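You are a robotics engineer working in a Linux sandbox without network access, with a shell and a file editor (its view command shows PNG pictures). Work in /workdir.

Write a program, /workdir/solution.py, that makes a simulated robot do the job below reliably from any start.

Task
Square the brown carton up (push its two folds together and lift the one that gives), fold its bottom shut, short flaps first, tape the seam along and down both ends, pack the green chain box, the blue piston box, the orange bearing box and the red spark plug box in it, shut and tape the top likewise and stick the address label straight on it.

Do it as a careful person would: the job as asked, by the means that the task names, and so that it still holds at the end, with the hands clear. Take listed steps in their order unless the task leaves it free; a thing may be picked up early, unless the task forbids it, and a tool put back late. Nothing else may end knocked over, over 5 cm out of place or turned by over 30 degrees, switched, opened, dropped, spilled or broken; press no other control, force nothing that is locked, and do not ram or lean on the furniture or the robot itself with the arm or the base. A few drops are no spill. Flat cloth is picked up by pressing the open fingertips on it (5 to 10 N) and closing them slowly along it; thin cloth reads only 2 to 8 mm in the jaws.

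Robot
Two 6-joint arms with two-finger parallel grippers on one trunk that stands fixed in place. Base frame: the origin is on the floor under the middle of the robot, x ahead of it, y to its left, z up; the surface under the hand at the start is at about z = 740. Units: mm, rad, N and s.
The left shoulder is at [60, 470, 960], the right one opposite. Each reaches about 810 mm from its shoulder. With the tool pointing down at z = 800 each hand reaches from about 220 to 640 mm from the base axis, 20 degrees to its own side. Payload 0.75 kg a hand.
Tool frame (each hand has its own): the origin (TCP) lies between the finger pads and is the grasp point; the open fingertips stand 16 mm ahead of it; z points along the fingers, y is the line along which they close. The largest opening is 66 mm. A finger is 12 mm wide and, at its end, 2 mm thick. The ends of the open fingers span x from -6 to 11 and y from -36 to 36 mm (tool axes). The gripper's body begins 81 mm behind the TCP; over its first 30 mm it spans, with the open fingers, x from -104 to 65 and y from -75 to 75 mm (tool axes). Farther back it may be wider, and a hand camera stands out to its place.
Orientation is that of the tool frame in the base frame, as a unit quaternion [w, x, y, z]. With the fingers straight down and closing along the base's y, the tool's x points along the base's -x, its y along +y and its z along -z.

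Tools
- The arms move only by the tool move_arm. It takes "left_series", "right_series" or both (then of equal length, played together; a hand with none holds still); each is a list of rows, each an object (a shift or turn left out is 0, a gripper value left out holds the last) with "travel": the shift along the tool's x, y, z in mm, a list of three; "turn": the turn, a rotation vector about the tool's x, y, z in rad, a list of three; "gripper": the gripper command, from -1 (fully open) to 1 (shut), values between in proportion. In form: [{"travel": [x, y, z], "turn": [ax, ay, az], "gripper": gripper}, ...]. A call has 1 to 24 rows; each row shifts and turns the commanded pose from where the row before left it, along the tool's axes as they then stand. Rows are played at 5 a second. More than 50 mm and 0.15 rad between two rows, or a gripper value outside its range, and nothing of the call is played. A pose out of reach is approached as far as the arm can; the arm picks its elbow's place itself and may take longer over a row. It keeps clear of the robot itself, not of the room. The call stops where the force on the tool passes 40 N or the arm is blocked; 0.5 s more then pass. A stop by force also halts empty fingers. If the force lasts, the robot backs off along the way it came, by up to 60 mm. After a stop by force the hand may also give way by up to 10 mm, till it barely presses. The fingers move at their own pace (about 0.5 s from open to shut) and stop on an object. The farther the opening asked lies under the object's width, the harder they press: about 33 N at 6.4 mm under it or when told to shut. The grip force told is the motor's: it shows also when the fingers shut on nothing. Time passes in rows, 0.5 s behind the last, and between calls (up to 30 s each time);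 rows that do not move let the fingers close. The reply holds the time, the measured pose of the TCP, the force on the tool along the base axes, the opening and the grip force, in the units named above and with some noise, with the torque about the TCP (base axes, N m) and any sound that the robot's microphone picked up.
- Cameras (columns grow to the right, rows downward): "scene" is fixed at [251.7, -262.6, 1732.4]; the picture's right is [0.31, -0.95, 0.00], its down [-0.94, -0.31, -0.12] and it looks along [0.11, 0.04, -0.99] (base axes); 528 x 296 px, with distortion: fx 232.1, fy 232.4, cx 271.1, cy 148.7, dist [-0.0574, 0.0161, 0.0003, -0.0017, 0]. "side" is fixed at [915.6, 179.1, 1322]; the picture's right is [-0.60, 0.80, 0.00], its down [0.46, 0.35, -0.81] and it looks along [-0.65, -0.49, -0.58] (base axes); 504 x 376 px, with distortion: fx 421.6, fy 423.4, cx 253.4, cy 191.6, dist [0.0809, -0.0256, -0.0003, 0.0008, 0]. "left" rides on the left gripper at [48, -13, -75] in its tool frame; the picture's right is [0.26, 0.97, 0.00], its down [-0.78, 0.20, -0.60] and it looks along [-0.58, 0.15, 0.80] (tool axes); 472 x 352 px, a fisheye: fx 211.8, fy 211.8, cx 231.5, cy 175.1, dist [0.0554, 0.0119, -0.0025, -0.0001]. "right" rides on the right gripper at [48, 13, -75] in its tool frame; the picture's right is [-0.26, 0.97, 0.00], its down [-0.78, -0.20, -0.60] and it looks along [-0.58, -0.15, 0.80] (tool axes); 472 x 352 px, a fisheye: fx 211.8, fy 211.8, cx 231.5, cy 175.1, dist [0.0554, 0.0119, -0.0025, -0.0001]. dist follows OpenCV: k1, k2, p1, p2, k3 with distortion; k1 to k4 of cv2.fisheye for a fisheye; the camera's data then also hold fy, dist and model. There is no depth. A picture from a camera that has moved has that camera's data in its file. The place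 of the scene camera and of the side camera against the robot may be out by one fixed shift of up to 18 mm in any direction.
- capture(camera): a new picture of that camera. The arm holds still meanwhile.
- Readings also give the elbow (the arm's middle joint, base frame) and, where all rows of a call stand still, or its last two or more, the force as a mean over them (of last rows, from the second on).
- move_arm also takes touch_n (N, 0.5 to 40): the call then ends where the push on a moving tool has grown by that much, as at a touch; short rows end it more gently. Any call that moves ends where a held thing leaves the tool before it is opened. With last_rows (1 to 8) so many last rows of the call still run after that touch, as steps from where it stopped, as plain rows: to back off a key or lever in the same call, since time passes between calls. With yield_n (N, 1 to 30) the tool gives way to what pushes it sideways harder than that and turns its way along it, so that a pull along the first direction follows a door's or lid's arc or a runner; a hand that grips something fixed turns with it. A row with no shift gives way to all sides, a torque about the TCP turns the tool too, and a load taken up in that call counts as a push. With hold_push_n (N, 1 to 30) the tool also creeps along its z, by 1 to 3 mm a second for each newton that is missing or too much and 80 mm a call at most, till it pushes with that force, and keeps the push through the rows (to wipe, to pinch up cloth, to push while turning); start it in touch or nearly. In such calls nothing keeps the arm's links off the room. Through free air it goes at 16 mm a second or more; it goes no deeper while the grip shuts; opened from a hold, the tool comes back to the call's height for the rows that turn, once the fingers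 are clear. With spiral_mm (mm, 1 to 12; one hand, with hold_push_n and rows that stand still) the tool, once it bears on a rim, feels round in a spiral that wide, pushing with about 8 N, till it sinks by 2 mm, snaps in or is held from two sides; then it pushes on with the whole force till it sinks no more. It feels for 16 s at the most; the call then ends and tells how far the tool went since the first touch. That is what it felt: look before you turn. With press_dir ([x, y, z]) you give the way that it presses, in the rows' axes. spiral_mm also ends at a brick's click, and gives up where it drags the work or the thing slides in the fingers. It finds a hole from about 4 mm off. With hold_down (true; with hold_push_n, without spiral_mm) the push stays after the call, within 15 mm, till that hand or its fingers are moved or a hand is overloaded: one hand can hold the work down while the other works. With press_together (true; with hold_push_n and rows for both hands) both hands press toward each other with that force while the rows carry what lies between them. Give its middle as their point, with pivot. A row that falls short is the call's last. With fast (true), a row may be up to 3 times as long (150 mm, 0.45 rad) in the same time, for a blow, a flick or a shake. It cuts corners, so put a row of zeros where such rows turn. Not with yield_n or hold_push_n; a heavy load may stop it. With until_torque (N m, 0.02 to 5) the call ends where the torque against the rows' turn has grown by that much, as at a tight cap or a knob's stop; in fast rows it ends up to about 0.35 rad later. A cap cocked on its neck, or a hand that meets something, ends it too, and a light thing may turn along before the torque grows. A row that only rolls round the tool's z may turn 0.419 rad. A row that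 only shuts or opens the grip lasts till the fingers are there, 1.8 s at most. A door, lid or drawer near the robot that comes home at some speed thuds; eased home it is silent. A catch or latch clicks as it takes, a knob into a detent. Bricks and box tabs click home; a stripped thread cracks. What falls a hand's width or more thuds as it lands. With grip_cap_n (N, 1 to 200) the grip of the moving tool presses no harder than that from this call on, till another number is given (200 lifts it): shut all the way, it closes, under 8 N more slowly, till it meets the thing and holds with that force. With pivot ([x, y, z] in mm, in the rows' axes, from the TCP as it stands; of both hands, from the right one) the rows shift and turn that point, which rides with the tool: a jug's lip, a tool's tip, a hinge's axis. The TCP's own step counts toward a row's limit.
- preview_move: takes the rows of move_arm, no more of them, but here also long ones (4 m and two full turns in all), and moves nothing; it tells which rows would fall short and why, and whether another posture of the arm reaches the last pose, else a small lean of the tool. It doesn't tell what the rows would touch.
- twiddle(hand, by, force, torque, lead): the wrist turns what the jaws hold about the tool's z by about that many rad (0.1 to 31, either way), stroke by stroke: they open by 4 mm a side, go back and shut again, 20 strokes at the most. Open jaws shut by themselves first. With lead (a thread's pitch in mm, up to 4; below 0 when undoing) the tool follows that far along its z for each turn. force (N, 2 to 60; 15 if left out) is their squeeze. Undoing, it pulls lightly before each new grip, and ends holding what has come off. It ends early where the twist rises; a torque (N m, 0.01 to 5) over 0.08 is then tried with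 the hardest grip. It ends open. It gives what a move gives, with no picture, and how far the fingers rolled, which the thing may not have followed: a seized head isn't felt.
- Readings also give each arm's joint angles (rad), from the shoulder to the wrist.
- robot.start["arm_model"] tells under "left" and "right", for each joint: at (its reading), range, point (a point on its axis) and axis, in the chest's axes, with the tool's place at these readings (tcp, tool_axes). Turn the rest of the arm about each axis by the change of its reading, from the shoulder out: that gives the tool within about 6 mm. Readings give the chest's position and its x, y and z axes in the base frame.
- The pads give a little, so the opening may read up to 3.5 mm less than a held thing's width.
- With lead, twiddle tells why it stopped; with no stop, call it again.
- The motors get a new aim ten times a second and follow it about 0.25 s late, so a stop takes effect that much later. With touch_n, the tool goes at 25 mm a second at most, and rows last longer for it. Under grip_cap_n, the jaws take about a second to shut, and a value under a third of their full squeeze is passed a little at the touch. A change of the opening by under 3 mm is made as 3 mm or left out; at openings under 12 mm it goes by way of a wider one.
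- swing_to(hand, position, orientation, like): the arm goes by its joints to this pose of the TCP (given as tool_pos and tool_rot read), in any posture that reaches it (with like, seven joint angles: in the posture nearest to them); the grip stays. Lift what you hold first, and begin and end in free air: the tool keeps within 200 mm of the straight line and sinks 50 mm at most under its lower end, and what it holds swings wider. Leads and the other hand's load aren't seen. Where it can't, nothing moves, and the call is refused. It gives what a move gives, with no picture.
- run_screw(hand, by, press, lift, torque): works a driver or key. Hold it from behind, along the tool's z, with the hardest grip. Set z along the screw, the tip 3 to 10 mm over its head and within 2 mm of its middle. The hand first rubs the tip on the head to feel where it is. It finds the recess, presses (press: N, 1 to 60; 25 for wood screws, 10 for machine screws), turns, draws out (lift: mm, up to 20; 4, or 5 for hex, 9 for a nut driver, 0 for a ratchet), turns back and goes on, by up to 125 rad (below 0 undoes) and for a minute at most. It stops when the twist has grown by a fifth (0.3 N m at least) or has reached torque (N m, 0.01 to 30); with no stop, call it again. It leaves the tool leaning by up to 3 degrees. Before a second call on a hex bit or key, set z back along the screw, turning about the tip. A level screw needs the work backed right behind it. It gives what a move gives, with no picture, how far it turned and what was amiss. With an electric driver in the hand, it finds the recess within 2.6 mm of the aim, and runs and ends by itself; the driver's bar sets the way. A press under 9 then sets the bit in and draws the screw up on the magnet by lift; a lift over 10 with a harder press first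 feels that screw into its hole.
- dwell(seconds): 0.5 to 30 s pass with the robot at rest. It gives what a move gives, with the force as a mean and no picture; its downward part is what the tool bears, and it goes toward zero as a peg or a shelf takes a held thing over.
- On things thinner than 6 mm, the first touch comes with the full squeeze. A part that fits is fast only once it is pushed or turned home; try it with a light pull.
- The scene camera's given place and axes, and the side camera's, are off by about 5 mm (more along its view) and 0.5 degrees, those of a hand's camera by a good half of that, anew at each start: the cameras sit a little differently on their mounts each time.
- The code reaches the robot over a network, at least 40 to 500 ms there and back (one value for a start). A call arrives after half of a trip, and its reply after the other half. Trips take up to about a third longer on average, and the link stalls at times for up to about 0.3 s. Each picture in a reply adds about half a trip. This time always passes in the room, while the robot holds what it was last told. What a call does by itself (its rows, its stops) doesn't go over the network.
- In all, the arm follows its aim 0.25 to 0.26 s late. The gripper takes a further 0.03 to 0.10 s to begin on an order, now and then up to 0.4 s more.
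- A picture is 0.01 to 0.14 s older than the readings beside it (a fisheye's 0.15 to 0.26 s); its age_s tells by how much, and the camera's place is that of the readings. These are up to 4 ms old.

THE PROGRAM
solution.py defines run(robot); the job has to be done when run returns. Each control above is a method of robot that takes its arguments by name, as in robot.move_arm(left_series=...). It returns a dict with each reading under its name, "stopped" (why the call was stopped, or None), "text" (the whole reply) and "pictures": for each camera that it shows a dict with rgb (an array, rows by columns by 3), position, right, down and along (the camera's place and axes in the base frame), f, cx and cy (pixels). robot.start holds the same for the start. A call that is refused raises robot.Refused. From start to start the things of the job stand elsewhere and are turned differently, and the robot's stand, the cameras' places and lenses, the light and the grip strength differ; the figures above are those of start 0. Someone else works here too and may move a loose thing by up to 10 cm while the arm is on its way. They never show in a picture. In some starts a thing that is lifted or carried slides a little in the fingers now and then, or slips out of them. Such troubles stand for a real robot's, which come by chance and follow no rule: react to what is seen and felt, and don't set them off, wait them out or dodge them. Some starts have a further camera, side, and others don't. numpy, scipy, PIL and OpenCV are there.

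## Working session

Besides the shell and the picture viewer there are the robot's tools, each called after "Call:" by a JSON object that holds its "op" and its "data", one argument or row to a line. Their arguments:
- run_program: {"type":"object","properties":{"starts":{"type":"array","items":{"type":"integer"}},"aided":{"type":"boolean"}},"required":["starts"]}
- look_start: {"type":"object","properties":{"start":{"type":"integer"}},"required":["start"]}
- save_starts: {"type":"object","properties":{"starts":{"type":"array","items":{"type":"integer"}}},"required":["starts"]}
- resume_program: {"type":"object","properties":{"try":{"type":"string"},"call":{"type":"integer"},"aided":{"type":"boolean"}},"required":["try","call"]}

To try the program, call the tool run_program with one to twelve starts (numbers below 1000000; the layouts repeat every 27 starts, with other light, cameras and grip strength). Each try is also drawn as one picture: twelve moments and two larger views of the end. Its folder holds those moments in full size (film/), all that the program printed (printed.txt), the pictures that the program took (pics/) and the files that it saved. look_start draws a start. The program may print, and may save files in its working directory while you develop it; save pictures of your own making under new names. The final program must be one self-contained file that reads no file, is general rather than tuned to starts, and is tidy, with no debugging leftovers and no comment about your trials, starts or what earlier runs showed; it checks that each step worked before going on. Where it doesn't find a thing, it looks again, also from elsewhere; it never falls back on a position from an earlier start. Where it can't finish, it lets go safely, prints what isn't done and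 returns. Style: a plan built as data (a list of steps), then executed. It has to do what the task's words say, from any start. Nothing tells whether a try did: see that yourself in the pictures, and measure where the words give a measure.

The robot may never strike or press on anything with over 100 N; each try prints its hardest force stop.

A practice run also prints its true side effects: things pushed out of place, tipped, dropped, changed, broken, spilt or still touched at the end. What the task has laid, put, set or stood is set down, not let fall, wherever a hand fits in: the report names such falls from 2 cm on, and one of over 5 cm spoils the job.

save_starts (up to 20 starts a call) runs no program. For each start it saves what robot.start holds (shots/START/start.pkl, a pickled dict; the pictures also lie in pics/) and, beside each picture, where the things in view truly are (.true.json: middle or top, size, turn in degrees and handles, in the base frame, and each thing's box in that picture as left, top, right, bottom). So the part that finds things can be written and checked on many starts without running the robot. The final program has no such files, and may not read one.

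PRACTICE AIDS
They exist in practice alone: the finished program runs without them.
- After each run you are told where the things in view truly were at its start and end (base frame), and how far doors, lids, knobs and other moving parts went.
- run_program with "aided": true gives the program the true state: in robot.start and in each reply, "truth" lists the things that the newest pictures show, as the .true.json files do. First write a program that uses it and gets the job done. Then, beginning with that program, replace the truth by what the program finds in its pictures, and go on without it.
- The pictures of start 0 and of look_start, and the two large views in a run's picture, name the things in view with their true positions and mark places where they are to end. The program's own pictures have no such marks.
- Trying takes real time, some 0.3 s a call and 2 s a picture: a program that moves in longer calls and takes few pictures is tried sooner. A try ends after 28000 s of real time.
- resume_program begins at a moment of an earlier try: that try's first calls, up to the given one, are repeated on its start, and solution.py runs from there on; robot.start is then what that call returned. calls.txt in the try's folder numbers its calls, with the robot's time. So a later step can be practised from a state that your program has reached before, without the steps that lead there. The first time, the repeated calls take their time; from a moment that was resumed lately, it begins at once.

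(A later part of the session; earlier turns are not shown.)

Call:
{"op": "run_program", "data": {
  "starts": [212,213,214,215,216,217,218,219,220,221]
}}

```text
start 212: the program ran to its end; ended at 1050 s after 423 calls; force stops 0; side effects: none; picture: runs/096_start212/film.png
truly, at the start (base frame, mm): brown carton middle [482.0, -108.0, 742.0], turned -80.0 degrees; green chain box middle [316.0, 71.0, 751.0], turned -82.0 degrees; brown carton inside top [438.0, -116.0, 813.0], turned -80.0 degrees; blue piston box middle [523.0, 81.0, 761.0], turned 95.0 degrees; orange bearing box middle [447.0, 225.0, 750.0], turned -146.0 degrees; red spark plug box middle [367.0, 221.0, 752.0], turned -100.0 degrees; address label middle [600.0, 170.0, 815.0], turned -90.0 degrees; label feeder middle [626.0, 170.0, 777.0], turned -90.0 degrees; brown carton left bottom flap middle [396.0, -94.0, 748.0], turned to 0.0 degrees (shut 90.0, open 0.0); brown carton front bottom flap middle [397.0, -124.0, 742.0], turned to 0.0 degrees (shut 90.0, open 0.0); white linen tray middle [435.0, 460.0, 760.0], turned -90.0 degrees; brown carton back bottom flap middle [422.0, -262.0, 751.0], turned to 0.0 degrees (shut 90.0, open 0.0); brown carton left wall middle [477.0, -79.0, 748.0], turned to 2.0 degrees (shut 90.0, open 0.0); brown carton back wall middle [507.0, -246.0, 751.0], turned to 178.0 degrees (shut 90.0, open 0.0); brown carton left top flap middle [558.0, -64.0, 748.0], turned to 0.0 degrees (shut 90.0, open 0.0); brown carton front top flap middle [567.0, -93.0, 742.0], turned to 0.0 degrees (shut 90.0, open 0.0)
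truly, at the end (base frame, mm): brown carton middle [357.0, -169.0, 792.0], turned 150.0 degrees; green chain box middle [390.0, -105.0, 797.0], turned -119.0 degrees; brown carton inside top [392.0, -107.0, 748.0], turned 150.0 degrees; blue piston box middle [405.0, -114.0, 767.0], turned 150.0 degrees; orange bearing box middle [350.0, -78.0, 757.0], turned -119.0 degrees; red spark plug box middle [392.0, -104.0, 821.0], turned -119.0 degrees; address label middle [392.0, -108.0, 845.0], turned -119.0 degrees; brown carton front top flap middle [375.0, -138.0, 843.0], turned to 90.3 degrees (shut 90.0, open 0.0); brown carton left top flap middle [447.0, -139.0, 839.0], turned to 90.9 degrees (shut 90.0, open 0.0); brown carton right top flap middle [333.0, -71.0, 839.0], turned to 90.0 degrees (shut 90.0, open 0.0); brown carton back top flap middle [405.0, -72.0, 843.0], turned to 90.3 degrees (shut 90.0, open 0.0); brown carton left wall middle [479.0, -155.0, 792.0], turned to 87.5 degrees (shut 90.0, open 0.0); white linen tray middle [435.0, 460.0, 760.0], turned -90.0 degrees; brown carton front bottom flap middle [375.0, -138.0, 742.0], turned to 90.0 degrees (shut 90.0, open 0.0); brown carton right wall middle [301.0, -55.0, 792.0], turned to 87.5 degrees (shut 90.0, open 0.0); red tape gun middle [477.0, -512.0, 769.0], turned 10.0 degrees
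truly, parts that move: brown carton left bottom flap turns from 90 (shut) to 0 (open) degrees: 0 at the start, -0.8 to 154.2 on the way, 89.7 at the end; brown carton front bottom flap turns from 90 (shut) to 0 (open) degrees: 0 at the start, -78.5 to 90.4 on the way, 90 at the end; brown carton back bottom flap turns from 90 (shut) to 0 (open) degrees: 0 at the start, -79.5 to 90.4 on the way, 90 at the end; brown carton left wall turns from 90 (shut) to 0 (open) degrees: 2 at the start, 2 to 135 on the way, 87.5 at the end; brown carton back wall turns from 90 (shut) to 0 (open) degrees: 178 at the start, 45 to 178 on the way, 92.5 at the end; brown carton left top flap turns from 90 (shut) to 0 (open) degrees: 0 at the start, -1.4 to 160.8 on the way, 90.9 at the end; brown carton front top flap turns from 90 (shut) to 0 (open) degrees: 0 at the start, -79.1 to 90.4 on the way, 90.3 at the end; brown carton back top flap turns from 90 (shut) to 0 (open) degrees: 0 at the start, -78.3 to 90.4 on the way, 90.3 at the end
Could not pack the orange bearing box: the hand did not get the orange bearing box by its sides.
The label lies -3 mm along and 1 mm across from the middle, turned by -1 degrees.
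The carton is packed and labelled.

start 213: the program ran to its end; ended at 1043 s after 434 calls; force stops 0; side effects: none; picture: runs/096_start213/film.png
truly, at the start (base frame, mm): brown carton middle [352.0, -146.0, 742.0], turned -78.0 degrees; green chain box middle [399.0, 67.0, 751.0], turned 143.0 degrees; brown carton inside top [308.0, -155.0, 813.0], turned -78.0 degrees; blue piston box middle [547.0, -77.0, 761.0], turned -26.0 degrees; orange bearing box middle [309.0, 189.0, 750.0], turned -138.0 degrees; red spark plug box middle [251.0, 56.0, 752.0], turned 164.0 degrees; address label middle [529.0, 187.0, 815.0], turned -90.0 degrees; brown carton back wall middle [380.0, -283.0, 751.0], turned to 178.0 degrees (shut 90.0, open 0.0); brown carton back bottom flap middle [296.0, -300.0, 751.0], turned to 0.0 degrees (shut 90.0, open 0.0); brown carton back top flap middle [465.0, -265.0, 751.0], turned to 0.0 degrees (shut 90.0, open 0.0); brown carton right top flap middle [467.0, -296.0, 744.0], turned to -0.0 degrees (shut 90.0, open 0.0); brown carton left wall middle [345.0, -116.0, 748.0], turned to 2.0 degrees (shut 90.0, open 0.0); brown carton front bottom flap middle [267.0, -164.0, 742.0], turned to 0.0 degrees (shut 90.0, open 0.0); brown carton left bottom flap middle [265.0, -133.0, 748.0], turned to 0.0 degrees (shut 90.0, open 0.0); brown carton front top flap middle [436.0, -128.0, 742.0], turned to 0.0 degrees (shut 90.0, open 0.0); brown carton left top flap middle [426.0, -100.0, 748.0], turned to 0.0 degrees (shut 90.0, open 0.0)
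truly, at the end (base frame, mm): brown carton middle [349.0, -172.0, 792.0], turned 150.0 degrees; green chain box middle [380.0, -106.0, 797.0], turned 59.0 degrees; brown carton inside top [385.0, -110.0, 748.0], turned 150.0 degrees; blue piston box middle [395.0, -114.0, 767.0], turned -31.0 degrees; orange bearing box middle [341.0, -82.0, 757.0], turned -121.0 degrees; red spark plug box middle [380.0, -105.0, 820.0], turned 59.0 degrees; address label middle [384.0, -111.0, 845.0], turned -120.0 degrees; brown carton front top flap middle [367.0, -141.0, 843.0], turned to 90.3 degrees (shut 90.0, open 0.0); brown carton left top flap middle [440.0, -142.0, 839.0], turned to 90.0 degrees (shut 90.0, open 0.0); white linen tray middle [335.0, 460.0, 760.0], turned -90.0 degrees; brown carton right top flap middle [326.0, -74.0, 839.0], turned to 90.0 degrees (shut 90.0, open 0.0); red tape gun middle [437.0, -466.0, 769.0], turned 33.0 degrees; brown carton back top flap middle [399.0, -76.0, 843.0], turned to 90.3 degrees (shut 90.0, open 0.0); brown carton left wall middle [471.0, -159.0, 792.0], turned to 87.8 degrees (shut 90.0, open 0.0); brown carton front bottom flap middle [367.0, -141.0, 742.0], turned to 90.0 degrees (shut 90.0, open 0.0); brown carton right wall middle [295.0, -57.0, 792.0], turned to 87.8 degrees (shut 90.0, open 0.0)
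truly, parts that move: brown carton back wall turns from 90 (shut) to 0 (open) degrees: 178 at the start, 45 to 178 on the way, 92.2 at the end; brown carton back bottom flap turns from 90 (shut) to 0 (open) degrees: 0 at the start, -76.4 to 90.4 on the way, 90 at the end; brown carton back top flap turns from 90 (shut) to 0 (open) degrees: 0 at the start, -74 to 90.3 on the way, 90.3 at the end; brown carton right top flap turns from 90 (shut) to 0 (open) degrees: -0 at the start, -1.2 to 154.1 on the way, 90 at the end; brown carton left wall turns from 90 (shut) to 0 (open) degrees: 2 at the start, 2 to 135 on the way, 87.8 at the end; brown carton front bottom flap turns from 90 (shut) to 0 (open) degrees: 0 at the start, -75.7 to 90.4 on the way, 90 at the end; brown carton left bottom flap turns from 90 (shut) to 0 (open) degrees: 0 at the start, -1.9 to 154.1 on the way, 89.7 at the end; brown carton front top flap turns from 90 (shut) to 0 (open) degrees: 0 at the start, -74 to 90.3 on the way, 90.3 at the end
Could not pack the blue piston box: the hand did not get the blue piston box by its sides.
The label lies -1 mm along and 2 mm across from the middle, turned by 1 degrees.
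The carton is packed and labelled.

start 214: the program ran to its end; ended at 778 s after 317 calls; force stops 0; side effects: none; picture: runs/096_start214/film.png
truly, at the start (base frame, mm): brown carton middle [448.0, -173.0, 742.0], turned -91.0 degrees; green chain box middle [268.0, -5.0, 751.0], turned -74.0 degrees; brown carton inside top [403.0, -172.0, 813.0], turned -91.0 degrees; blue piston box middle [414.0, -1.0, 761.0], turned 178.0 degrees; orange bearing box middle [369.0, 115.0, 750.0], turned -4.0 degrees; red spark plug box middle [241.0, 91.0, 752.0], turned 169.0 degrees; address label middle [546.0, 88.0, 815.0], turned -112.0 degrees; label feeder middle [570.0, 79.0, 777.0], turned -112.0 degrees; brown carton back bottom flap middle [360.0, -312.0, 751.0], turned to 0.0 degrees (shut 90.0, open 0.0); brown carton left bottom flap middle [366.0, -142.0, 748.0], turned to 0.0 degrees (shut 90.0, open 0.0); brown carton back wall middle [447.0, -313.0, 751.0], turned to 178.0 degrees (shut 90.0, open 0.0); brown carton left wall middle [448.0, -143.0, 748.0], turned to 2.0 degrees (shut 90.0, open 0.0); brown carton front bottom flap middle [362.0, -172.0, 742.0], turned to 0.0 degrees (shut 90.0, open 0.0); brown carton back top flap middle [533.0, -313.0, 751.0], turned to 0.0 degrees (shut 90.0, open 0.0); brown carton left top flap middle [531.0, -143.0, 748.0], turned to 0.0 degrees (shut 90.0, open 0.0); red tape gun middle [375.0, -517.0, 769.0], turned 10.0 degrees
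truly, at the end (base frame, mm): brown carton middle [326.0, -327.0, 792.0], turned 150.0 degrees; green chain box middle [213.0, -181.0, 751.0], turned -78.0 degrees; brown carton inside top [361.0, -265.0, 748.0], turned 150.0 degrees; blue piston box middle [368.0, -271.0, 767.0], turned -29.0 degrees; orange bearing box middle [319.0, -242.0, 757.0], turned -119.0 degrees; red spark plug box middle [241.0, 91.0, 752.0], turned 169.0 degrees; address label middle [546.0, 88.0, 815.0], turned -112.0 degrees; brown carton front top flap middle [315.0, -347.0, 871.0], turned to -38.2 degrees (shut 90.0, open 0.0); brown carton left top flap middle [448.0, -314.0, 875.0], turned to -1.2 degrees (shut 90.0, open 0.0); brown carton right top flap middle [269.0, -213.0, 875.0], turned to -1.0 degrees (shut 90.0, open 0.0); brown carton back top flap middle [402.0, -181.0, 872.0], turned to -36.1 degrees (shut 90.0, open 0.0); brown carton left wall middle [447.0, -314.0, 792.0], turned to 87.3 degrees (shut 90.0, open 0.0); brown carton right wall middle [270.0, -213.0, 792.0], turned to 87.3 degrees (shut 90.0, open 0.0); brown carton back wall middle [391.0, -199.0, 792.0], turned to 92.7 degrees (shut 90.0, open 0.0); brown carton front bottom flap middle [344.0, -296.0, 742.0], turned to 90.2 degrees (shut 90.0, open 0.0); white linen tray middle [335.0, 410.0, 760.0], turned -90.0 degrees
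truly, parts that move: brown carton back bottom flap turns from 90 (shut) to 0 (open) degrees: 0 at the start, -80.6 to 90.4 on the way, 90.1 at the end; brown carton left bottom flap turns from 90 (shut) to 0 (open) degrees: 0 at the start, -1.2 to 153.9 on the way, 89.9 at the end; brown carton back wall turns from 90 (shut) to 0 (open) degrees: 178 at the start, 45 to 178 on the way, 92.7 at the end; brown carton left wall turns from 90 (shut) to 0 (open) degrees: 2 at the start, 2 to 135 on the way, 87.3 at the end; brown carton front bottom flap turns from 90 (shut) to 0 (open) degrees: 0 at the start, -78.1 to 90.4 on the way, 90.2 at the end; brown carton back top flap turns from 90 (shut) to 0 (open) degrees: 0 at the start, -75.1 to 2.9 on the way, -36.1 at the end; brown carton left top flap turns from 90 (shut) to 0 (open) degrees: 0 at the start, -1.4 to 0 on the way, -1.2 at the end; brown carton front top flap turns from 90 (shut) to 0 (open) degrees: 0 at the start, -78.2 to 3.4 on the way, -38.2 at the end
Could not pack the green chain box: there is no place for the green chain box.
Could not pack the green chain box: there is no place for the green chain box.
Could not pack the green chain box: there is no place for the green chain box.
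Could not pack the green chain box: there is no place for the green chain box.
Not done: pack the green chain box; pack the red spark plug box; push the carton back; set the carton at the work place to shut its top; spread the top long flaps; fold the top short flaps; fold the top long flaps; have the carton in place to tape its top; take the tape gun for the top; tape the top seam; put the tape gun back after the top; inspect the top tape; take the address label; lay the address label on; press the address label on; inspect the address label; take the hands clear.

start 215: the program ran to its end; ended at 991 s after 419 calls; force stops 0; side effects: none; picture: runs/096_start215/film.png
truly, at the start (base frame, mm): brown carton middle [409.0, -66.0, 742.0], turned -95.0 degrees; green chain box middle [253.0, 127.0, 751.0], turned 101.0 degrees; brown carton inside top [365.0, -62.0, 813.0], turned -95.0 degrees; blue piston box middle [457.0, 97.0, 761.0], turned -11.0 degrees; orange bearing box middle [370.0, 108.0, 750.0], turned -134.0 degrees; red spark plug box middle [354.0, 262.0, 752.0], turned -1.0 degrees; address label middle [537.0, 254.0, 815.0], turned -119.0 degrees; brown carton left bottom flap middle [330.0, -28.0, 748.0], turned to 0.0 degrees (shut 90.0, open 0.0); brown carton front bottom flap middle [323.0, -58.0, 742.0], turned to 0.0 degrees (shut 90.0, open 0.0); brown carton back bottom flap middle [311.0, -197.0, 751.0], turned to 0.0 degrees (shut 90.0, open 0.0); brown carton left wall middle [412.0, -36.0, 748.0], turned to 2.0 degrees (shut 90.0, open 0.0); brown carton back wall middle [397.0, -205.0, 751.0], turned to 178.0 degrees (shut 90.0, open 0.0); brown carton left top flap middle [494.0, -43.0, 748.0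], turned to 0.0 degrees (shut 90.0, open 0.0); brown carton front top flap middle [495.0, -73.0, 742.0], turned to 0.0 degrees (shut 90.0, open 0.0); brown carton back top flap middle [483.0, -213.0, 751.0], turned to 0.0 degrees (shut 90.0, open 0.0); leaflet middle [724.0, -88.0, 873.0], turned -79.0 degrees
truly, at the end (base frame, mm): brown carton middle [355.0, -173.0, 792.0], turned 149.0 degrees; green chain box middle [390.0, -110.0, 798.0], turned -122.0 degrees; brown carton inside top [392.0, -112.0, 748.0], turned 149.0 degrees; blue piston box middle [400.0, -118.0, 767.0], turned 58.0 degrees; orange bearing box middle [350.0, -86.0, 757.0], turned -120.0 degrees; red spark plug box middle [389.0, -110.0, 821.0], turned 59.0 degrees; address label middle [390.0, -113.0, 845.0], turned -121.0 degrees; brown carton front top flap middle [374.0, -143.0, 843.0], turned to 90.3 degrees (shut 90.0, open 0.0); brown carton left top flap middle [447.0, -145.0, 839.0], turned to 90.1 degrees (shut 90.0, open 0.0); brown carton right top flap middle [334.0, -76.0, 839.0], turned to 90.0 degrees (shut 90.0, open 0.0); brown carton back top flap middle [407.0, -78.0, 843.0], turned to 90.3 degrees (shut 90.0, open 0.0); red tape gun middle [444.0, -466.0, 769.0], turned 4.0 degrees; brown carton left wall middle [478.0, -162.0, 792.0], turned to 88.0 degrees (shut 90.0, open 0.0); white linen tray middle [335.0, 510.0, 760.0], turned -90.0 degrees; brown carton front bottom flap middle [374.0, -143.0, 742.0], turned to 90.0 degrees (shut 90.0, open 0.0); label feeder middle [560.0, 241.0, 777.0], turned -119.0 degrees
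truly, parts that move: brown carton left bottom flap turns from 90 (shut) to 0 (open) degrees: 0 at the start, -2 to 153.4 on the way, 89.7 at the end; brown carton front bottom flap turns from 90 (shut) to 0 (open) degrees: 0 at the start, -77.2 to 90.4 on the way, 90 at the end; brown carton back bottom flap turns from 90 (shut) to 0 (open) degrees: 0 at the start, -85.5 to 90.5 on the way, 90 at the end; brown carton left wall turns from 90 (shut) to 0 (open) degrees: 2 at the start, 2 to 135 on the way, 88 at the end; brown carton back wall turns from 90 (shut) to 0 (open) degrees: 178 at the start, 45 to 178 on the way, 92 at the end; brown carton left top flap turns from 90 (shut) to 0 (open) degrees: 0 at the start, -1.4 to 160.7 on the way, 90.1 at the end; brown carton front top flap turns from 90 (shut) to 0 (open) degrees: 0 at the start, -78 to 90.4 on the way, 90.3 at the end; brown carton back top flap turns from 90 (shut) to 0 (open) degrees: 0 at the start, -81.6 to 90.4 on the way, 90.3 at the end
The label lies -1 mm along and 2 mm across from the middle, turned by -0 degrees.
The carton is packed and labelled.

start 216: the program ran to its end; ended at 1290 s after 496 calls; force stops 0; side effects: parcel label is still touched; picture: runs/096_start216/film.png
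truly, at the start (base frame, mm): brown carton middle [280.0, -274.0, 742.0], turned -72.0 degrees; green chain box middle [245.0, -29.0, 751.0], turned -61.0 degrees; brown carton inside top [237.0, -288.0, 813.0], turned -72.0 degrees; blue piston box middle [466.0, -80.0, 761.0], turned 96.0 degrees; orange bearing box middle [401.0, -2.0, 750.0], turned -92.0 degrees; red spark plug box middle [345.0, 84.0, 752.0], turned 143.0 degrees; address label middle [507.0, 70.0, 815.0], turned -85.0 degrees; brown carton back top flap middle [405.0, -381.0, 751.0], turned to 0.0 degrees (shut 90.0, open 0.0); brown carton back wall middle [323.0, -408.0, 751.0], turned to 178.0 degrees (shut 90.0, open 0.0); white linen tray middle [335.0, 360.0, 760.0], turned -90.0 degrees; red tape gun middle [434.0, -552.0, 769.0], turned 16.0 degrees; orange sock tray middle [590.0, 410.0, 760.0], turned -90.0 degrees; brown carton back bottom flap middle [240.0, -434.0, 751.0], turned to 0.0 degrees (shut 90.0, open 0.0); brown carton front top flap middle [362.0, -248.0, 742.0], turned to 0.0 degrees (shut 90.0, open 0.0); brown carton left top flap middle [349.0, -220.0, 748.0], turned to 0.0 degrees (shut 90.0, open 0.0); brown carton left wall middle [270.0, -246.0, 748.0], turned to 2.0 degrees (shut 90.0, open 0.0)
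truly, at the end (base frame, mm): brown carton middle [355.0, -167.0, 792.0], turned 150.0 degrees; green chain box middle [389.0, -106.0, 798.0], turned 60.0 degrees; brown carton inside top [391.0, -105.0, 748.0], turned 150.0 degrees; blue piston box middle [400.0, -112.0, 767.0], turned 150.0 degrees; orange bearing box middle [351.0, -82.0, 757.0], turned 150.0 degrees; red spark plug box middle [391.0, -102.0, 821.0], turned 59.0 degrees; address label middle [315.0, 361.0, 980.0], turned -180.0 degrees; brown carton front top flap middle [373.0, -136.0, 843.0], turned to 90.3 degrees (shut 90.0, open 0.0); white linen tray middle [335.0, 360.0, 760.0], turned -90.0 degrees; brown carton left top flap middle [445.0, -137.0, 838.0], turned to 91.1 degrees (shut 90.0, open 0.0); brown carton right top flap middle [332.0, -69.0, 839.0], turned to 90.0 degrees (shut 90.0, open 0.0); brown carton back top flap middle [403.0, -70.0, 843.0], turned to 90.3 degrees (shut 90.0, open 0.0); brown carton left wall middle [477.0, -154.0, 792.0], turned to 87.2 degrees (shut 90.0, open 0.0); brown carton right wall middle [300.0, -52.0, 792.0], turned to 87.2 degrees (shut 90.0, open 0.0); brown carton left bottom flap middle [445.0, -137.0, 745.0], turned to 89.7 degrees (shut 90.0, open 0.0); red tape gun middle [432.0, -556.0, 769.0], turned 16.0 degrees
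truly, parts that move: brown carton back top flap turns from 90 (shut) to 0 (open) degrees: 0 at the start, -85.2 to 90.4 on the way, 90.3 at the end; brown carton back wall turns from 90 (shut) to 0 (open) degrees: 178 at the start, 45 to 178 on the way, 92.8 at the end; brown carton back bottom flap turns from 90 (shut) to 0 (open) degrees: 0 at the start, -86.2 to 90.4 on the way, 90 at the end; brown carton front top flap turns from 90 (shut) to 0 (open) degrees: 0 at the start, -78.7 to 90.4 on the way, 90.3 at the end; brown carton left top flap turns from 90 (shut) to 0 (open) degrees: 0 at the start, -1.4 to 160.3 on the way, 91.1 at the end; brown carton left wall turns from 90 (shut) to 0 (open) degrees: 2 at the start, 2 to 135 on the way, 87.2 at the end; brown carton front bottom flap turns from 90 (shut) to 0 (open) degrees: 0 at the start, -78.4 to 90.4 on the way, 90 at the end; brown carton left bottom flap turns from 90 (shut) to 0 (open) degrees: 0 at the start, -1.4 to 154 on the way, 89.7 at the end
Could not take the address label: the hand did not get the label.
Could not take the address label: the label does not stay in its place.
Could not take the address label: there is no room or reach to take the label.
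Could not take the address label: there is no room or reach to take the label.
Not done: take the address label; lay the address label on; press the address label on; inspect the address label; take the hands clear.

start 217: the program ran to its end; ended at 941 s after 399 calls; force stops 4, the hardest at 40 N; side effects: none; picture: runs/096_start217/film.png
truly, at the start (base frame, mm): brown carton middle [442.0, -185.0, 742.0], turned -87.0 degrees; green chain box middle [339.0, -14.0, 751.0], turned -162.0 degrees; brown carton inside top [397.0, -188.0, 813.0], turned -87.0 degrees; blue piston box middle [274.0, 125.0, 761.0], turned 50.0 degrees; orange bearing box middle [533.0, -33.0, 750.0], turned 68.0 degrees; red spark plug box middle [384.0, 149.0, 752.0], turned 16.0 degrees; address label middle [504.0, 108.0, 815.0], turned -80.0 degrees; brown carton front bottom flap middle [355.0, -190.0, 742.0], turned to 0.0 degrees (shut 90.0, open 0.0); brown carton left bottom flap middle [358.0, -159.0, 748.0], turned to 0.0 degrees (shut 90.0, open 0.0); brown carton back bottom flap middle [362.0, -329.0, 751.0], turned to 0.0 degrees (shut 90.0, open 0.0); brown carton left wall middle [440.0, -155.0, 748.0], turned to 2.0 degrees (shut 90.0, open 0.0); brown carton back wall middle [449.0, -325.0, 751.0], turned to 178.0 degrees (shut 90.0, open 0.0); label feeder middle [529.0, 113.0, 777.0], turned -80.0 degrees; brown carton left top flap middle [523.0, -151.0, 748.0], turned to 0.0 degrees (shut 90.0, open 0.0); brown carton front top flap middle [528.0, -181.0, 742.0], turned to 0.0 degrees (shut 90.0, open 0.0); brown carton back top flap middle [535.0, -321.0, 751.0], turned to 0.0 degrees (shut 90.0, open 0.0)
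truly, at the end (base frame, mm): brown carton middle [368.0, -174.0, 792.0], turned 149.0 degrees; green chain box middle [403.0, -109.0, 809.0], turned -119.0 degrees; brown carton inside top [405.0, -112.0, 748.0], turned 149.0 degrees; blue piston box middle [416.0, -119.0, 773.0], turned -29.0 degrees; orange bearing box middle [366.0, -88.0, 757.0], turned -120.0 degrees; red spark plug box middle [405.0, -104.0, 833.0], turned -119.0 degrees; address label middle [504.0, 108.0, 815.0], turned -80.0 degrees; brown carton front top flap middle [357.0, -193.0, 871.0], turned to -38.2 degrees (shut 90.0, open 0.0); brown carton left top flap middle [460.0, -146.0, 851.0], turned to 71.2 degrees (shut 90.0, open 0.0); white linen tray middle [335.0, 410.0, 760.0], turned -90.0 degrees; brown carton right top flap middle [346.0, -75.0, 840.0], turned to 89.0 degrees (shut 90.0, open 0.0); brown carton left wall middle [489.0, -162.0, 792.0], turned to 87.3 degrees (shut 90.0, open 0.0); brown carton front bottom flap middle [386.0, -143.0, 742.0], turned to 90.0 degrees (shut 90.0, open 0.0); brown carton right wall middle [314.0, -58.0, 792.0], turned to 87.3 degrees (shut 90.0, open 0.0); brown carton back top flap middle [447.0, -27.0, 870.0], turned to -40.5 degrees (shut 90.0, open 0.0); red tape gun middle [400.0, -575.0, 769.0], turned 5.0 degrees
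truly, parts that move: brown carton front bottom flap turns from 90 (shut) to 0 (open) degrees: 0 at the start, -77.6 to 90.4 on the way, 90 at the end; brown carton left bottom flap turns from 90 (shut) to 0 (open) degrees: 0 at the start, -0.4 to 153.6 on the way, 89.7 at the end; brown carton back bottom flap turns from 90 (shut) to 0 (open) degrees: 0 at the start, -85.2 to 90.3 on the way, 90 at the end; brown carton left wall turns from 90 (shut) to 0 (open) degrees: 2 at the start, 2 to 135 on the way, 87.3 at the end; brown carton back wall turns from 90 (shut) to 0 (open) degrees: 178 at the start, 45 to 178 on the way, 92.7 at the end; brown carton left top flap turns from 90 (shut) to 0 (open) degrees: 0 at the start, -1.4 to 120.4 on the way, 71.2 at the end; brown carton front top flap turns from 90 (shut) to 0 (open) degrees: 0 at the start, -78.8 to 2.9 on the way, -38.2 at the end; brown carton back top flap turns from 90 (shut) to 0 (open) degrees: 0 at the start, -82.9 to 6.3 on the way, -40.5 at the end
Could not pack the blue piston box: the hand did not get the blue piston box by its sides.
Could not fold the top short flaps: a move ended early (stopped in row 21 (right hand): the force on the tool passed its limit at 40 N (the readings are from after the stop); the commanded pose is now the measured one).
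Could not fold the top short flaps: a move ended early (stopped in row 21 (right hand): the force on the tool passed its limit at 40 N (the readings are from after the stop); the commanded pose is now the measured one).
Could not fold the top short flaps: a move ended early (stopped in row 21 (right hand): the force on the tool passed its limit at 40 N (the readings are from after the stop); the commanded pose is now the measured one).
Could not fold the top short flaps: a move ended early (stopped in row 21 (right hand): the force on the tool passed its limit at 40 N (the readings are from after the stop); the commanded pose is now the measured one).
Not done: fold the top short flaps; fold the top long flaps; have the carton in place to tape its top; take the tape gun for the top; tape the top seam; put the tape gun back after the top; inspect the top tape; take the address label; lay the address label on; press the address label on; inspect the address label; take the hands clear.

start 218: the program ran to its end; ended at 1173 s after 487 calls; force stops 0; side effects: none; picture: runs/096_start218/film.png
truly, at the start (base frame, mm): brown carton middle [409.0, -61.0, 742.0], turned -75.0 degrees; green chain box middle [248.0, 106.0, 751.0], turned -104.0 degrees; brown carton inside top [366.0, -72.0, 813.0], turned -75.0 degrees; blue piston box middle [352.0, 106.0, 761.0], turned 114.0 degrees; orange bearing box middle [366.0, 209.0, 750.0], turned 121.0 degrees; red spark plug box middle [285.0, 255.0, 752.0], turned -58.0 degrees; address label middle [481.0, 237.0, 815.0], turned -98.0 degrees; label feeder middle [507.0, 234.0, 777.0], turned -98.0 degrees; brown carton left bottom flap middle [322.0, -53.0, 748.0], turned to 0.0 degrees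 (shut 90.0, open 0.0); brown carton front bottom flap middle [326.0, -83.0, 742.0], turned to 0.0 degrees (shut 90.0, open 0.0); brown carton left wall middle [402.0, -32.0, 748.0], turned to 2.0 degrees (shut 90.0, open 0.0); brown carton back bottom flap middle [361.0, -218.0, 751.0], turned to 0.0 degrees (shut 90.0, open 0.0); brown carton back wall middle [445.0, -196.0, 751.0], turned to 178.0 degrees (shut 90.0, open 0.0); brown carton left top flap middle [481.0, -11.0, 748.0], turned to 0.0 degrees (shut 90.0, open 0.0); brown carton front top flap middle [493.0, -39.0, 742.0], turned to 0.0 degrees (shut 90.0, open 0.0); brown carton back top flap middle [528.0, -174.0, 751.0], turned to 0.0 degrees (shut 90.0, open 0.0)
truly, at the end (base frame, mm): brown carton middle [369.0, -166.0, 792.0], turned 152.0 degrees; green chain box middle [397.0, -101.0, 797.0], turned -119.0 degrees; brown carton inside top [403.0, -103.0, 748.0], turned 152.0 degrees; blue piston box middle [411.0, -108.0, 767.0], turned -29.0 degrees; orange bearing box middle [360.0, -76.0, 757.0], turned 61.0 degrees; red spark plug box middle [395.0, -101.0, 820.0], turned 61.0 degrees; address label middle [403.0, -102.0, 845.0], turned -118.0 degrees; brown carton front top flap middle [386.0, -134.0, 843.0], turned to 90.3 degrees (shut 90.0, open 0.0); brown carton left top flap middle [458.0, -134.0, 839.0], turned to 90.5 degrees (shut 90.0, open 0.0); red tape gun middle [438.0, -442.0, 769.0], turned 8.0 degrees; brown carton right top flap middle [343.0, -69.0, 839.0], turned to 90.0 degrees (shut 90.0, open 0.0); brown carton back top flap middle [415.0, -68.0, 843.0], turned to 90.3 degrees (shut 90.0, open 0.0); label feeder middle [507.0, 234.0, 777.0], turned -98.0 degrees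; white linen tray middle [335.0, 510.0, 760.0], turned -90.0 degrees; brown carton left wall middle [490.0, -149.0, 792.0], turned to 87.7 degrees (shut 90.0, open 0.0); brown carton front bottom flap middle [386.0, -134.0, 742.0], turned to 90.0 degrees (shut 90.0, open 0.0)
truly, parts that move: brown carton left bottom flap turns from 90 (shut) to 0 (open) degrees: 0 at the start, -1.3 to 154.4 on the way, 89.7 at the end; brown carton front bottom flap turns from 90 (shut) to 0 (open) degrees: 0 at the start, -78.2 to 90.4 on the way, 90 at the end; brown carton left wall turns from 90 (shut) to 0 (open) degrees: 2 at the start, 2 to 135 on the way, 87.7 at the end; brown carton back bottom flap turns from 90 (shut) to 0 (open) degrees: 0 at the start, -83.7 to 90.4 on the way, 90 at the end; brown carton back wall turns from 90 (shut) to 0 (open) degrees: 178 at the start, 45 to 178 on the way, 92.3 at the end; brown carton left top flap turns from 90 (shut) to 0 (open) degrees: 0 at the start, -1.4 to 160.8 on the way, 90.5 at the end; brown carton front top flap turns from 90 (shut) to 0 (open) degrees: 0 at the start, -79.2 to 90.4 on the way, 90.3 at the end; brown carton back top flap turns from 90 (shut) to 0 (open) degrees: 0 at the start, -82.2 to 90.4 on the way, 90.3 at the end
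Could not inspect the top tape: tape is missing on the near end.
The label lies -2 mm along and -1 mm across from the middle, turned by 1 degrees.
The carton is packed and labelled.

start 219: the program ran to its end; ended at 947 s after 401 calls; force stops 0; side effects: none; picture: runs/096_start219/film.png
truly, at the start (base frame, mm): brown carton middle [539.0, -138.0, 742.0], turned -88.0 degrees; green chain box middle [390.0, 91.0, 751.0], turned 84.0 degrees; brown carton inside top [494.0, -140.0, 813.0], turned -88.0 degrees; blue piston box middle [445.0, 259.0, 761.0], turned 11.0 degrees; orange bearing box middle [556.0, 40.0, 750.0], turned -14.0 degrees; red spark plug box middle [515.0, 151.0, 752.0], turned 22.0 degrees; address label middle [633.0, 219.0, 815.0], turned -64.0 degrees; brown carton left bottom flap middle [456.0, -111.0, 748.0], turned to 0.0 degrees (shut 90.0, open 0.0); brown carton front bottom flap middle [453.0, -141.0, 742.0], turned to 0.0 degrees (shut 90.0, open 0.0); brown carton back bottom flap middle [457.0, -281.0, 751.0], turned to 0.0 degrees (shut 90.0, open 0.0); brown carton left wall middle [538.0, -108.0, 748.0], turned to 2.0 degrees (shut 90.0, open 0.0); brown carton back wall middle [543.0, -278.0, 751.0], turned to 178.0 degrees (shut 90.0, open 0.0); brown carton left top flap middle [620.0, -106.0, 748.0], turned to 0.0 degrees (shut 90.0, open 0.0); brown carton front top flap middle [625.0, -136.0, 742.0], turned to 0.0 degrees (shut 90.0, open 0.0)
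truly, at the end (base frame, mm): brown carton middle [352.0, -166.0, 792.0], turned 149.0 degrees; green chain box middle [384.0, -104.0, 797.0], turned 60.0 degrees; brown carton inside top [389.0, -105.0, 748.0], turned 149.0 degrees; blue piston box middle [402.0, -112.0, 767.0], turned -120.0 degrees; orange bearing box middle [346.0, -80.0, 757.0], turned -122.0 degrees; red spark plug box middle [385.0, -105.0, 820.0], turned -121.0 degrees; address label middle [389.0, -104.0, 845.0], turned -120.0 degrees; brown carton front top flap middle [371.0, -136.0, 843.0], turned to 90.3 degrees (shut 90.0, open 0.0); brown carton left top flap middle [443.0, -139.0, 838.0], turned to 91.0 degrees (shut 90.0, open 0.0); brown carton right top flap middle [331.0, -68.0, 839.0], turned to 90.0 degrees (shut 90.0, open 0.0); brown carton back top flap middle [403.0, -71.0, 843.0], turned to 90.3 degrees (shut 90.0, open 0.0); brown carton left wall middle [474.0, -156.0, 792.0], turned to 87.7 degrees (shut 90.0, open 0.0); brown carton front bottom flap middle [371.0, -136.0, 742.0], turned to 90.0 degrees (shut 90.0, open 0.0); white linen tray middle [435.0, 510.0, 760.0], turned -90.0 degrees; brown carton right wall middle [300.0, -51.0, 792.0], turned to 87.7 degrees (shut 90.0, open 0.0); brown carton left bottom flap middle [443.0, -139.0, 745.0], turned to 89.7 degrees (shut 90.0, open 0.0)
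truly, parts that move: brown carton left bottom flap turns from 90 (shut) to 0 (open) degrees: 0 at the start, -2.1 to 154.4 on the way, 89.7 at the end; brown carton front bottom flap turns from 90 (shut) to 0 (open) degrees: 0 at the start, -80.8 to 90.3 on the way, 90 at the end; brown carton back bottom flap turns from 90 (shut) to 0 (open) degrees: 0 at the start, -88.3 to 90.3 on the way, 90 at the end; brown carton left wall turns from 90 (shut) to 0 (open) degrees: 2 at the start, 2 to 135 on the way, 87.7 at the end; brown carton back wall turns from 90 (shut) to 0 (open) degrees: 178 at the start, 45 to 178 on the way, 92.3 at the end; brown carton left top flap turns from 90 (shut) to 0 (open) degrees: 0 at the start, -1.4 to 161.7 on the way, 91 at the end; brown carton front top flap turns from 90 (shut) to 0 (open) degrees: 0 at the start, -81.6 to 90.4 on the way, 90.3 at the end; brown carton back top flap turns from 90 (shut) to 0 (open) degrees: 0 at the start, -81.5 to 90.4 on the way, 90.3 at the end
The label lies -2 mm along and -1 mm across from the middle, turned by 1 degrees.
The carton is packed and labelled.

start 220: the program ran to its end; ended at 1034 s after 443 calls; force stops 0; side effects: none; picture: runs/096_start220/film.png
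truly, at the start (base frame, mm): green chain box middle [344.0, 140.0, 751.0], turned 165.0 degrees; brown carton inside top [349.0, -152.0, 813.0], turned 1.0 degrees; blue piston box middle [469.0, 92.0, 761.0], turned 14.0 degrees; orange bearing box middle [475.0, 178.0, 750.0], turned -49.0 degrees; red spark plug box middle [280.0, 237.0, 752.0], turned 172.0 degrees; address label middle [594.0, 176.0, 815.0], turned -82.0 degrees; brown carton left bottom flap middle [319.0, -190.0, 748.0], turned to 0.0 degrees (shut 90.0, open 0.0); brown carton left wall middle [317.0, -108.0, 748.0], turned to 2.0 degrees (shut 90.0, open 0.0); brown carton front bottom flap middle [349.0, -193.0, 742.0], turned to 0.0 degrees (shut 90.0, open 0.0); brown carton left top flap middle [315.0, -25.0, 748.0], turned to 0.0 degrees (shut 90.0, open 0.0); brown carton front top flap middle [345.0, -21.0, 742.0], turned to 0.0 degrees (shut 90.0, open 0.0); brown carton back bottom flap middle [489.0, -190.0, 751.0], turned to 0.0 degrees (shut 90.0, open 0.0); brown carton back wall middle [487.0, -104.0, 751.0], turned to 178.0 degrees (shut 90.0, open 0.0); brown carton back top flap middle [485.0, -18.0, 751.0], turned to 0.0 degrees (shut 90.0, open 0.0); brown carton right top flap middle [516.0, -21.0, 744.0], turned to -0.0 degrees (shut 90.0, open 0.0); label feeder middle [620.0, 180.0, 777.0], turned -82.0 degrees
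truly, at the end (base frame, mm): brown carton middle [349.0, -173.0, 792.0], turned 150.0 degrees; green chain box middle [383.0, -109.0, 798.0], turned 59.0 degrees; brown carton inside top [386.0, -111.0, 748.0], turned 150.0 degrees; blue piston box middle [394.0, -117.0, 767.0], turned 149.0 degrees; orange bearing box middle [345.0, -89.0, 757.0], turned -122.0 degrees; red spark plug box middle [382.0, -110.0, 821.0], turned -121.0 degrees; address label middle [388.0, -113.0, 845.0], turned -120.0 degrees; brown carton front top flap middle [367.0, -142.0, 843.0], turned to 90.3 degrees (shut 90.0, open 0.0); brown carton left top flap middle [440.0, -144.0, 839.0], turned to 90.2 degrees (shut 90.0, open 0.0); brown carton right top flap middle [327.0, -75.0, 839.0], turned to 90.0 degrees (shut 90.0, open 0.0); white linen tray middle [385.0, 460.0, 760.0], turned -90.0 degrees; brown carton back top flap middle [400.0, -77.0, 843.0], turned to 90.3 degrees (shut 90.0, open 0.0); brown carton left wall middle [472.0, -161.0, 792.0], turned to 88.1 degrees (shut 90.0, open 0.0); brown carton front bottom flap middle [367.0, -142.0, 742.0], turned to 90.0 degrees (shut 90.0, open 0.0); brown carton right wall middle [296.0, -58.0, 792.0], turned to 88.1 degrees (shut 90.0, open 0.0); brown carton left bottom flap middle [440.0, -144.0, 745.0], turned to 89.7 degrees (shut 90.0, open 0.0)
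truly, parts that move: brown carton left bottom flap turns from 90 (shut) to 0 (open) degrees: 0 at the start, -1.9 to 153.7 on the way, 89.7 at the end; brown carton left wall turns from 90 (shut) to 0 (open) degrees: 2 at the start, 2 to 135 on the way, 88.1 at the end; brown carton front bottom flap turns from 90 (shut) to 0 (open) degrees: 0 at the start, -76 to 90.4 on the way, 90 at the end; brown carton left top flap turns from 90 (shut) to 0 (open) degrees: 0 at the start, -1.4 to 161 on the way, 90.2 at the end; brown carton front top flap turns from 90 (shut) to 0 (open) degrees: 0 at the start, -79.5 to 90.4 on the way, 90.3 at the end; brown carton back bottom flap turns from 90 (shut) to 0 (open) degrees: 0 at the start, -79.2 to 90.4 on the way, 90 at the end; brown carton back wall turns from 90 (shut) to 0 (open) degrees: 178 at the start, 45 to 178 on the way, 91.9 at the end; brown carton back top flap turns from 90 (shut) to 0 (open) degrees: 0 at the start, -76.1 to 90.4 on the way, 90.3 at the end
Could not bring the flat carton within reach: the carton did not come to lie within reach.
The label lies -6 mm along and -0 mm across from the middle, turned by -0 degrees.
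The carton is packed and labelled.

start 221: the program ran to its end; ended at 1317 s after 568 calls; force stops 0; side effects: none; picture: runs/096_start221/film.png
truly, at the start (base frame, mm): brown carton middle [363.0, -151.0, 742.0], turned -62.0 degrees; green chain box middle [531.0, -23.0, 751.0], turned -50.0 degrees; brown carton inside top [324.0, -172.0, 813.0], turned -62.0 degrees; blue piston box middle [347.0, 45.0, 761.0], turned -44.0 degrees; orange bearing box middle [417.0, 179.0, 750.0], turned -52.0 degrees; red spark plug box middle [260.0, 146.0, 752.0], turned -18.0 degrees; address label middle [515.0, 170.0, 815.0], turned -102.0 degrees; brown carton back wall middle [429.0, -275.0, 751.0], turned to 178.0 degrees (shut 90.0, open 0.0); brown carton back bottom flap middle [353.0, -315.0, 751.0], turned to 0.0 degrees (shut 90.0, open 0.0); brown carton left wall middle [349.0, -125.0, 748.0], turned to 2.0 degrees (shut 90.0, open 0.0); brown carton front bottom flap middle [287.0, -192.0, 742.0], turned to 0.0 degrees (shut 90.0, open 0.0); brown carton left bottom flap middle [276.0, -164.0, 748.0], turned to 0.0 degrees (shut 90.0, open 0.0); brown carton back top flap middle [505.0, -234.0, 751.0], turned to 0.0 degrees (shut 90.0, open 0.0); brown carton left top flap middle [421.0, -86.0, 748.0], turned to 0.0 degrees (shut 90.0, open 0.0); brown carton front top flap middle [439.0, -111.0, 742.0], turned to 0.0 degrees (shut 90.0, open 0.0); label feeder middle [541.0, 165.0, 777.0], turned -102.0 degrees
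truly, at the end (base frame, mm): brown carton middle [364.0, -166.0, 792.0], turned 151.0 degrees; green chain box middle [399.0, -103.0, 798.0], turned -119.0 degrees; brown carton inside top [399.0, -103.0, 748.0], turned 151.0 degrees; blue piston box middle [411.0, -112.0, 767.0], turned 151.0 degrees; orange bearing box middle [362.0, -79.0, 757.0], turned -120.0 degrees; red spark plug box middle [396.0, -105.0, 821.0], turned 62.0 degrees; address label middle [398.0, -104.0, 845.0], turned -119.0 degrees; brown carton front top flap middle [381.0, -135.0, 843.0], turned to 90.2 degrees (shut 90.0, open 0.0); white linen tray middle [335.0, 410.0, 760.0], turned -90.0 degrees; brown carton left top flap middle [453.0, -135.0, 839.0], turned to 90.1 degrees (shut 90.0, open 0.0); brown carton right top flap middle [339.0, -69.0, 839.0], turned to 90.0 degrees (shut 90.0, open 0.0); brown carton back top flap middle [411.0, -69.0, 843.0], turned to 90.3 degrees (shut 90.0, open 0.0); brown carton left wall middle [485.0, -151.0, 792.0], turned to 87.5 degrees (shut 90.0, open 0.0); brown carton front bottom flap middle [381.0, -135.0, 742.0], turned to 90.0 degrees (shut 90.0, open 0.0); brown carton right wall middle [307.0, -53.0, 792.0], turned to 87.5 degrees (shut 90.0, open 0.0); label feeder middle [541.0, 165.0, 777.0], turned -102.0 degrees
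truly, parts that move: brown carton back wall turns from 90 (shut) to 0 (open) degrees: 178 at the start, 45 to 178 on the way, 92.5 at the end; brown carton back bottom flap turns from 90 (shut) to 0 (open) degrees: 0 at the start, -83.8 to 90.5 on the way, 90 at the end; brown carton left wall turns from 90 (shut) to 0 (open) degrees: 2 at the start, 2 to 135 on the way, 87.5 at the end; brown carton front bottom flap turns from 90 (shut) to 0 (open) degrees: 0 at the start, -79.2 to 90.4 on the way, 90 at the end; brown carton left bottom flap turns from 90 (shut) to 0 (open) degrees: 0 at the start, -1.4 to 154.3 on the way, 89.7 at the end; brown carton back top flap turns from 90 (shut) to 0 (open) degrees: 0 at the start, -81.8 to 90.4 on the way, 90.3 at the end; brown carton left top flap turns from 90 (shut) to 0 (open) degrees: 0 at the start, -1.4 to 159.7 on the way, 90.1 at the end; brown carton front top flap turns from 90 (shut) to 0 (open) degrees: 0 at the start, -79.8 to 90.4 on the way, 90.2 at the end
Could not clear a place to work: the hand did not get the blue piston box by its sides.
Could not put the tape gun back after the top: a move ended early (stopped in row 9 (right hand): the held thing left the tool; the commanded pose is now the measured one).
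Could not put the tape gun back after the top: the tape gun does not stay in its place.
Could not put the tape gun back after the top: the tape gun does not stay in its place.
Could not put the tape gun back after the top: the tape gun does not stay in its place.
The label lies 0 mm along and 0 mm across from the middle, turned by 1 degrees.
Not done: put the tape gun back after the top.
```

```bash
cd /workdir; sed -n '/^def push_carton/,/^def laying/p' dev/src/7_steps.py; sed -n '/^def holds/,/^def pick/p' dev/src/7_steps.py; grep -n -A3 "^BOXES" dev/src/*.py; for s in 216 217 221 214; do echo $s; ls runs/096_start$s/pics/*.png | xargs -n1 basename | sed 's/.png//; s/_left/l/; s/_right/r/' | tail -62 | tr '\n' ' '; echo; done
```

```text
def push_carton(bench, offset):
    """Pushes the open carton, from inside, to stand at an offset from the station."""
    arm = bench.right
    for _ in range(3):
        carton, target = bench.carton, shift(bench.station, offset)
        if norm(carton.pose[:3, 3] - target[:3, 3]) < 14 and apart(carton.pose, target)[1] < 0.12:
            return
        side = np.sign((target[:3, 3] - carton.pose[:3, 3]) @ carton.across)

        def course(sense):
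            def hand(T, y, z):
                return T @ tip((0, side * y, z), leaning(-side * Y, 6), x=sense * Y)
            return [hand(carton.pose, 53, 175), hand(carton.pose, 53, 78), hand(carton.pose, 66, 78),
                    hand(target, 66, 78), hand(target, 57, 78), hand(target, 57, 175)]
        way = best([course(side), course(-side)], lambda way: ease(arm, way, bench.solids(carton), OPEN))
        bench.travel({arm: way[0]}, OPEN)
        bench.move({arm: way[1:3]}, step=14, settle=0)
        bench.move({arm: way[3:5]}, step=9)
        bench.move({arm: way[5]}, step=20, settle=0)
        bench.locate(replace(carton, pose=target))
    raise Trouble("the carton did not go where it was pushed")


def lies_inside(carton, view, box):
    """Whether a view from above shows the box in the carton."""
    pixels, hue = view.project(apply(carton.pose, level_grid((-96, 97), (-66, 67), 60, 3))), box.name.split()[0]
    strong = sample(cv2.GaussianBlur(view.looks(hue), (0, 0), 1.5), pixels) > (0.35 if hue == "red" else 0.75)
    print('   inside %s %.0f'%(box.name,9*np.sum(strong & view.shows(pixels))))
    return 9 * np.sum(strong & view.shows(pixels)) > 0.08 * np.prod(BOXES[box.name][:2])


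def pack(bench, name, turns, x, offset, floor):
    """Sets a box into the carton, its middle at x, with the tool's x axis at one of these turns."""
    arm, box = bench.right, bench.boxes[name]

    def taking(T):
        options = list(holds(box, 0, offset))
        rates = [room_to_take(bench, arm, box, T @ hold) for hold in options]
        near = [abs(wrap(bearing((T @ hold)[:3, 0]) - bearing(arm.shoulder - T[:3, 3]))) for hold in options]
        return max(zip(rates, options, near), key=lambda option: min(option[0], 12) - option[2] / 100)[:2]

    def hold():
        room, grasp = taking(box.pose)
        require(room > 0, "the %s has come to lie out of reach" % name)
        return grasp

    def handy(T):
        return min(taking(T)[0], room_above(box, T, bench.carton.solids()) - 6)

    def setting():
        """The tool's poses over the carton, and with the box in its place."""
        carton, height = bench.carton, box.grasp[2, 3]
        options = [carton.pose @ pose((x, 0, floor + height + 3) - offset * heading(turn), axes(-Z, x=heading(turn)))
                   for turn in turns]
        options = [T for T in options if arm.solve(T) is not None]
        require(options, "the carton stands out of reach")
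        T = min(options, key=lambda T: np.abs(arm.solve(T) - arm.aim).sum())
        return shift(T, (182 - floor) * Z), T
    if bench.retry:
        if lies_inside(bench.carton, bench.observe(bench.carton.point(0, 0, 0), [arm], 170)[0], box):
            bench.loose.remove(box)
            return
        bench.confirm(box, bench.look_round(box.place))
    if handy(box.pose) < 8:
        relay(bench, box, bench.station[:3, 3] + 60 * Y, lambda T: handy(T) > 14)
    pick(bench, arm, box, hold)
    bench.travel({arm: setting()[0]})
    bench.check_carton(arm)
    above, T = setting()
    bench.travel({arm: above})
    bench.move({arm: T})
    require(arm.width > 14, "the %s slipped out of the hand" % name)
    require(arm.miss[2] < 10, "the %s did not go down into its place" % name)
    release(bench, arm, arm.width + 11)
    bench.move({arm: shift(above, -15 * Z)}, step=16, settle=0)
    require(lies_inside(bench.carton, bench.rig.look(arm), box), "the %s is not to be seen in the carton" % name)
    bench.loose.remove(box)


def laying(carton, grasp, x, z):
def holds(box, tilt, offset=0):
    """The ways to take a box from above, in its frame; its middle lies by the offset along the tool's x."""
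    height = box.parts[0][1][2]
    for turn, sense in product(range(0, 360, box.period), (1, -1) if tilt else (1,)):
        toward = heading(turn)
        yield tip((max(5, height - 26) + tilt / 10) * Z - offset * toward, leaning(toward, tilt), x=sense * toward)


def width_of(box):
    return 2 * box.parts[0][1][1]


def jaws_for(box):
    return min(OPEN, width_of(box) + 22)


def room_to_take(bench, arm, box, T):
    """How much room an arm has to take a box, or to leave it, with its tool at T."""
    way = [back(T, distance) for distance in (105, 0, 35, 70)] + [shift(T, 45 * Z)]
    room = ease(arm, way, bench.solids(box), jaws_for(box), Load())
    if room < 0:
        return room
    fingers = gaps(arm.balls(arm.solve(T), jaws_for(box))[:TIPS], bench.solids(box)[1:]).min()
    return min(room, 3 * fingers + 6)


def room_above(box, T, solids):
    """How much room a box has at T, and on its way up from there."""
    return gaps(np.vstack([filling(box.solids(shift(T, rise * Z)), 14) for rise in (0, 45, 90, 130)]), solids).min()


def pick(bench, arm, box, hold):
dev/src/4_things.py:142:BOXES = {"green chain box": (90, 50, 22), "blue piston box": (54, 54, 42),
dev/src/4_things.py-143-         "orange bearing box": (46, 46, 20), "red spark plug box": (85, 24, 24)}
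dev/src/4_things.py-144-
dev/src/4_things.py-145-
216
311r 316r 319r 330r 336r 342r 344l 355r 362r 367r 374r 375l 386r 387l 393r 394l 400r 402r 413l 416l 420l 422l 424l 426l 428l 451r 453r 455l 457r 458l 460l 464l 470l 479r 480l 482r 483l 485l 487l 489l 492l 494l 496l 498l 500l 502l 504l 506l 508l 510l 517r 518l 520r 521l 524l 531r 532l 534r 535l 537l 544r 545l 
217
130r 131l 138r 139l 145r 158l 160l 165l 167l 169l 171l 173l 198r 200r 203l 205r 206l 221r 222l 228r 229l 236r 237l 239r 241r 252r 258r 264r 266l 277r 286r 287l 289r 292r 294r 296r 298r 300r 302r 310r 315r 318r 324r 330r 332l 343r 350r 355r 362r 363l 381r 382l 391r 392l 406r 407l 420r 421l 430r 431l 445r 446l 
221
420r 432l 434l 438l 441l 443l 445l 447l 475r 476l 479r 481r 483r 485r 487r 489r 491r 493r 495r 497r 499r 501r 510r 511l 514r 516r 518r 520r 522r 524r 526r 528r 530r 532r 535r 537r 545r 546l 549r 551r 553r 555r 557r 559r 561r 563r 566r 568r 570r 572r 580r 581l 583r 585l 587r 588l 590l 592l 598l 600l 617r 618l 
214
063r 064l 073r 074l 088r 089l 103r 104l 117r 118l 127r 128l 134r 135l 147r 148l 155r 156l 162r 174l 177l 181l 183l 187l 190l 192l 216r 218r 220l 223r 224l 237r 238l 245r 246l 252r 253l 256l 266r 272r 278r 280l 290r 298r 303r 311r 312l 315r 317r 319r 326r 327l 329r 331r 333r 340r 341l 343r 345r 347r 353r 354l 
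```

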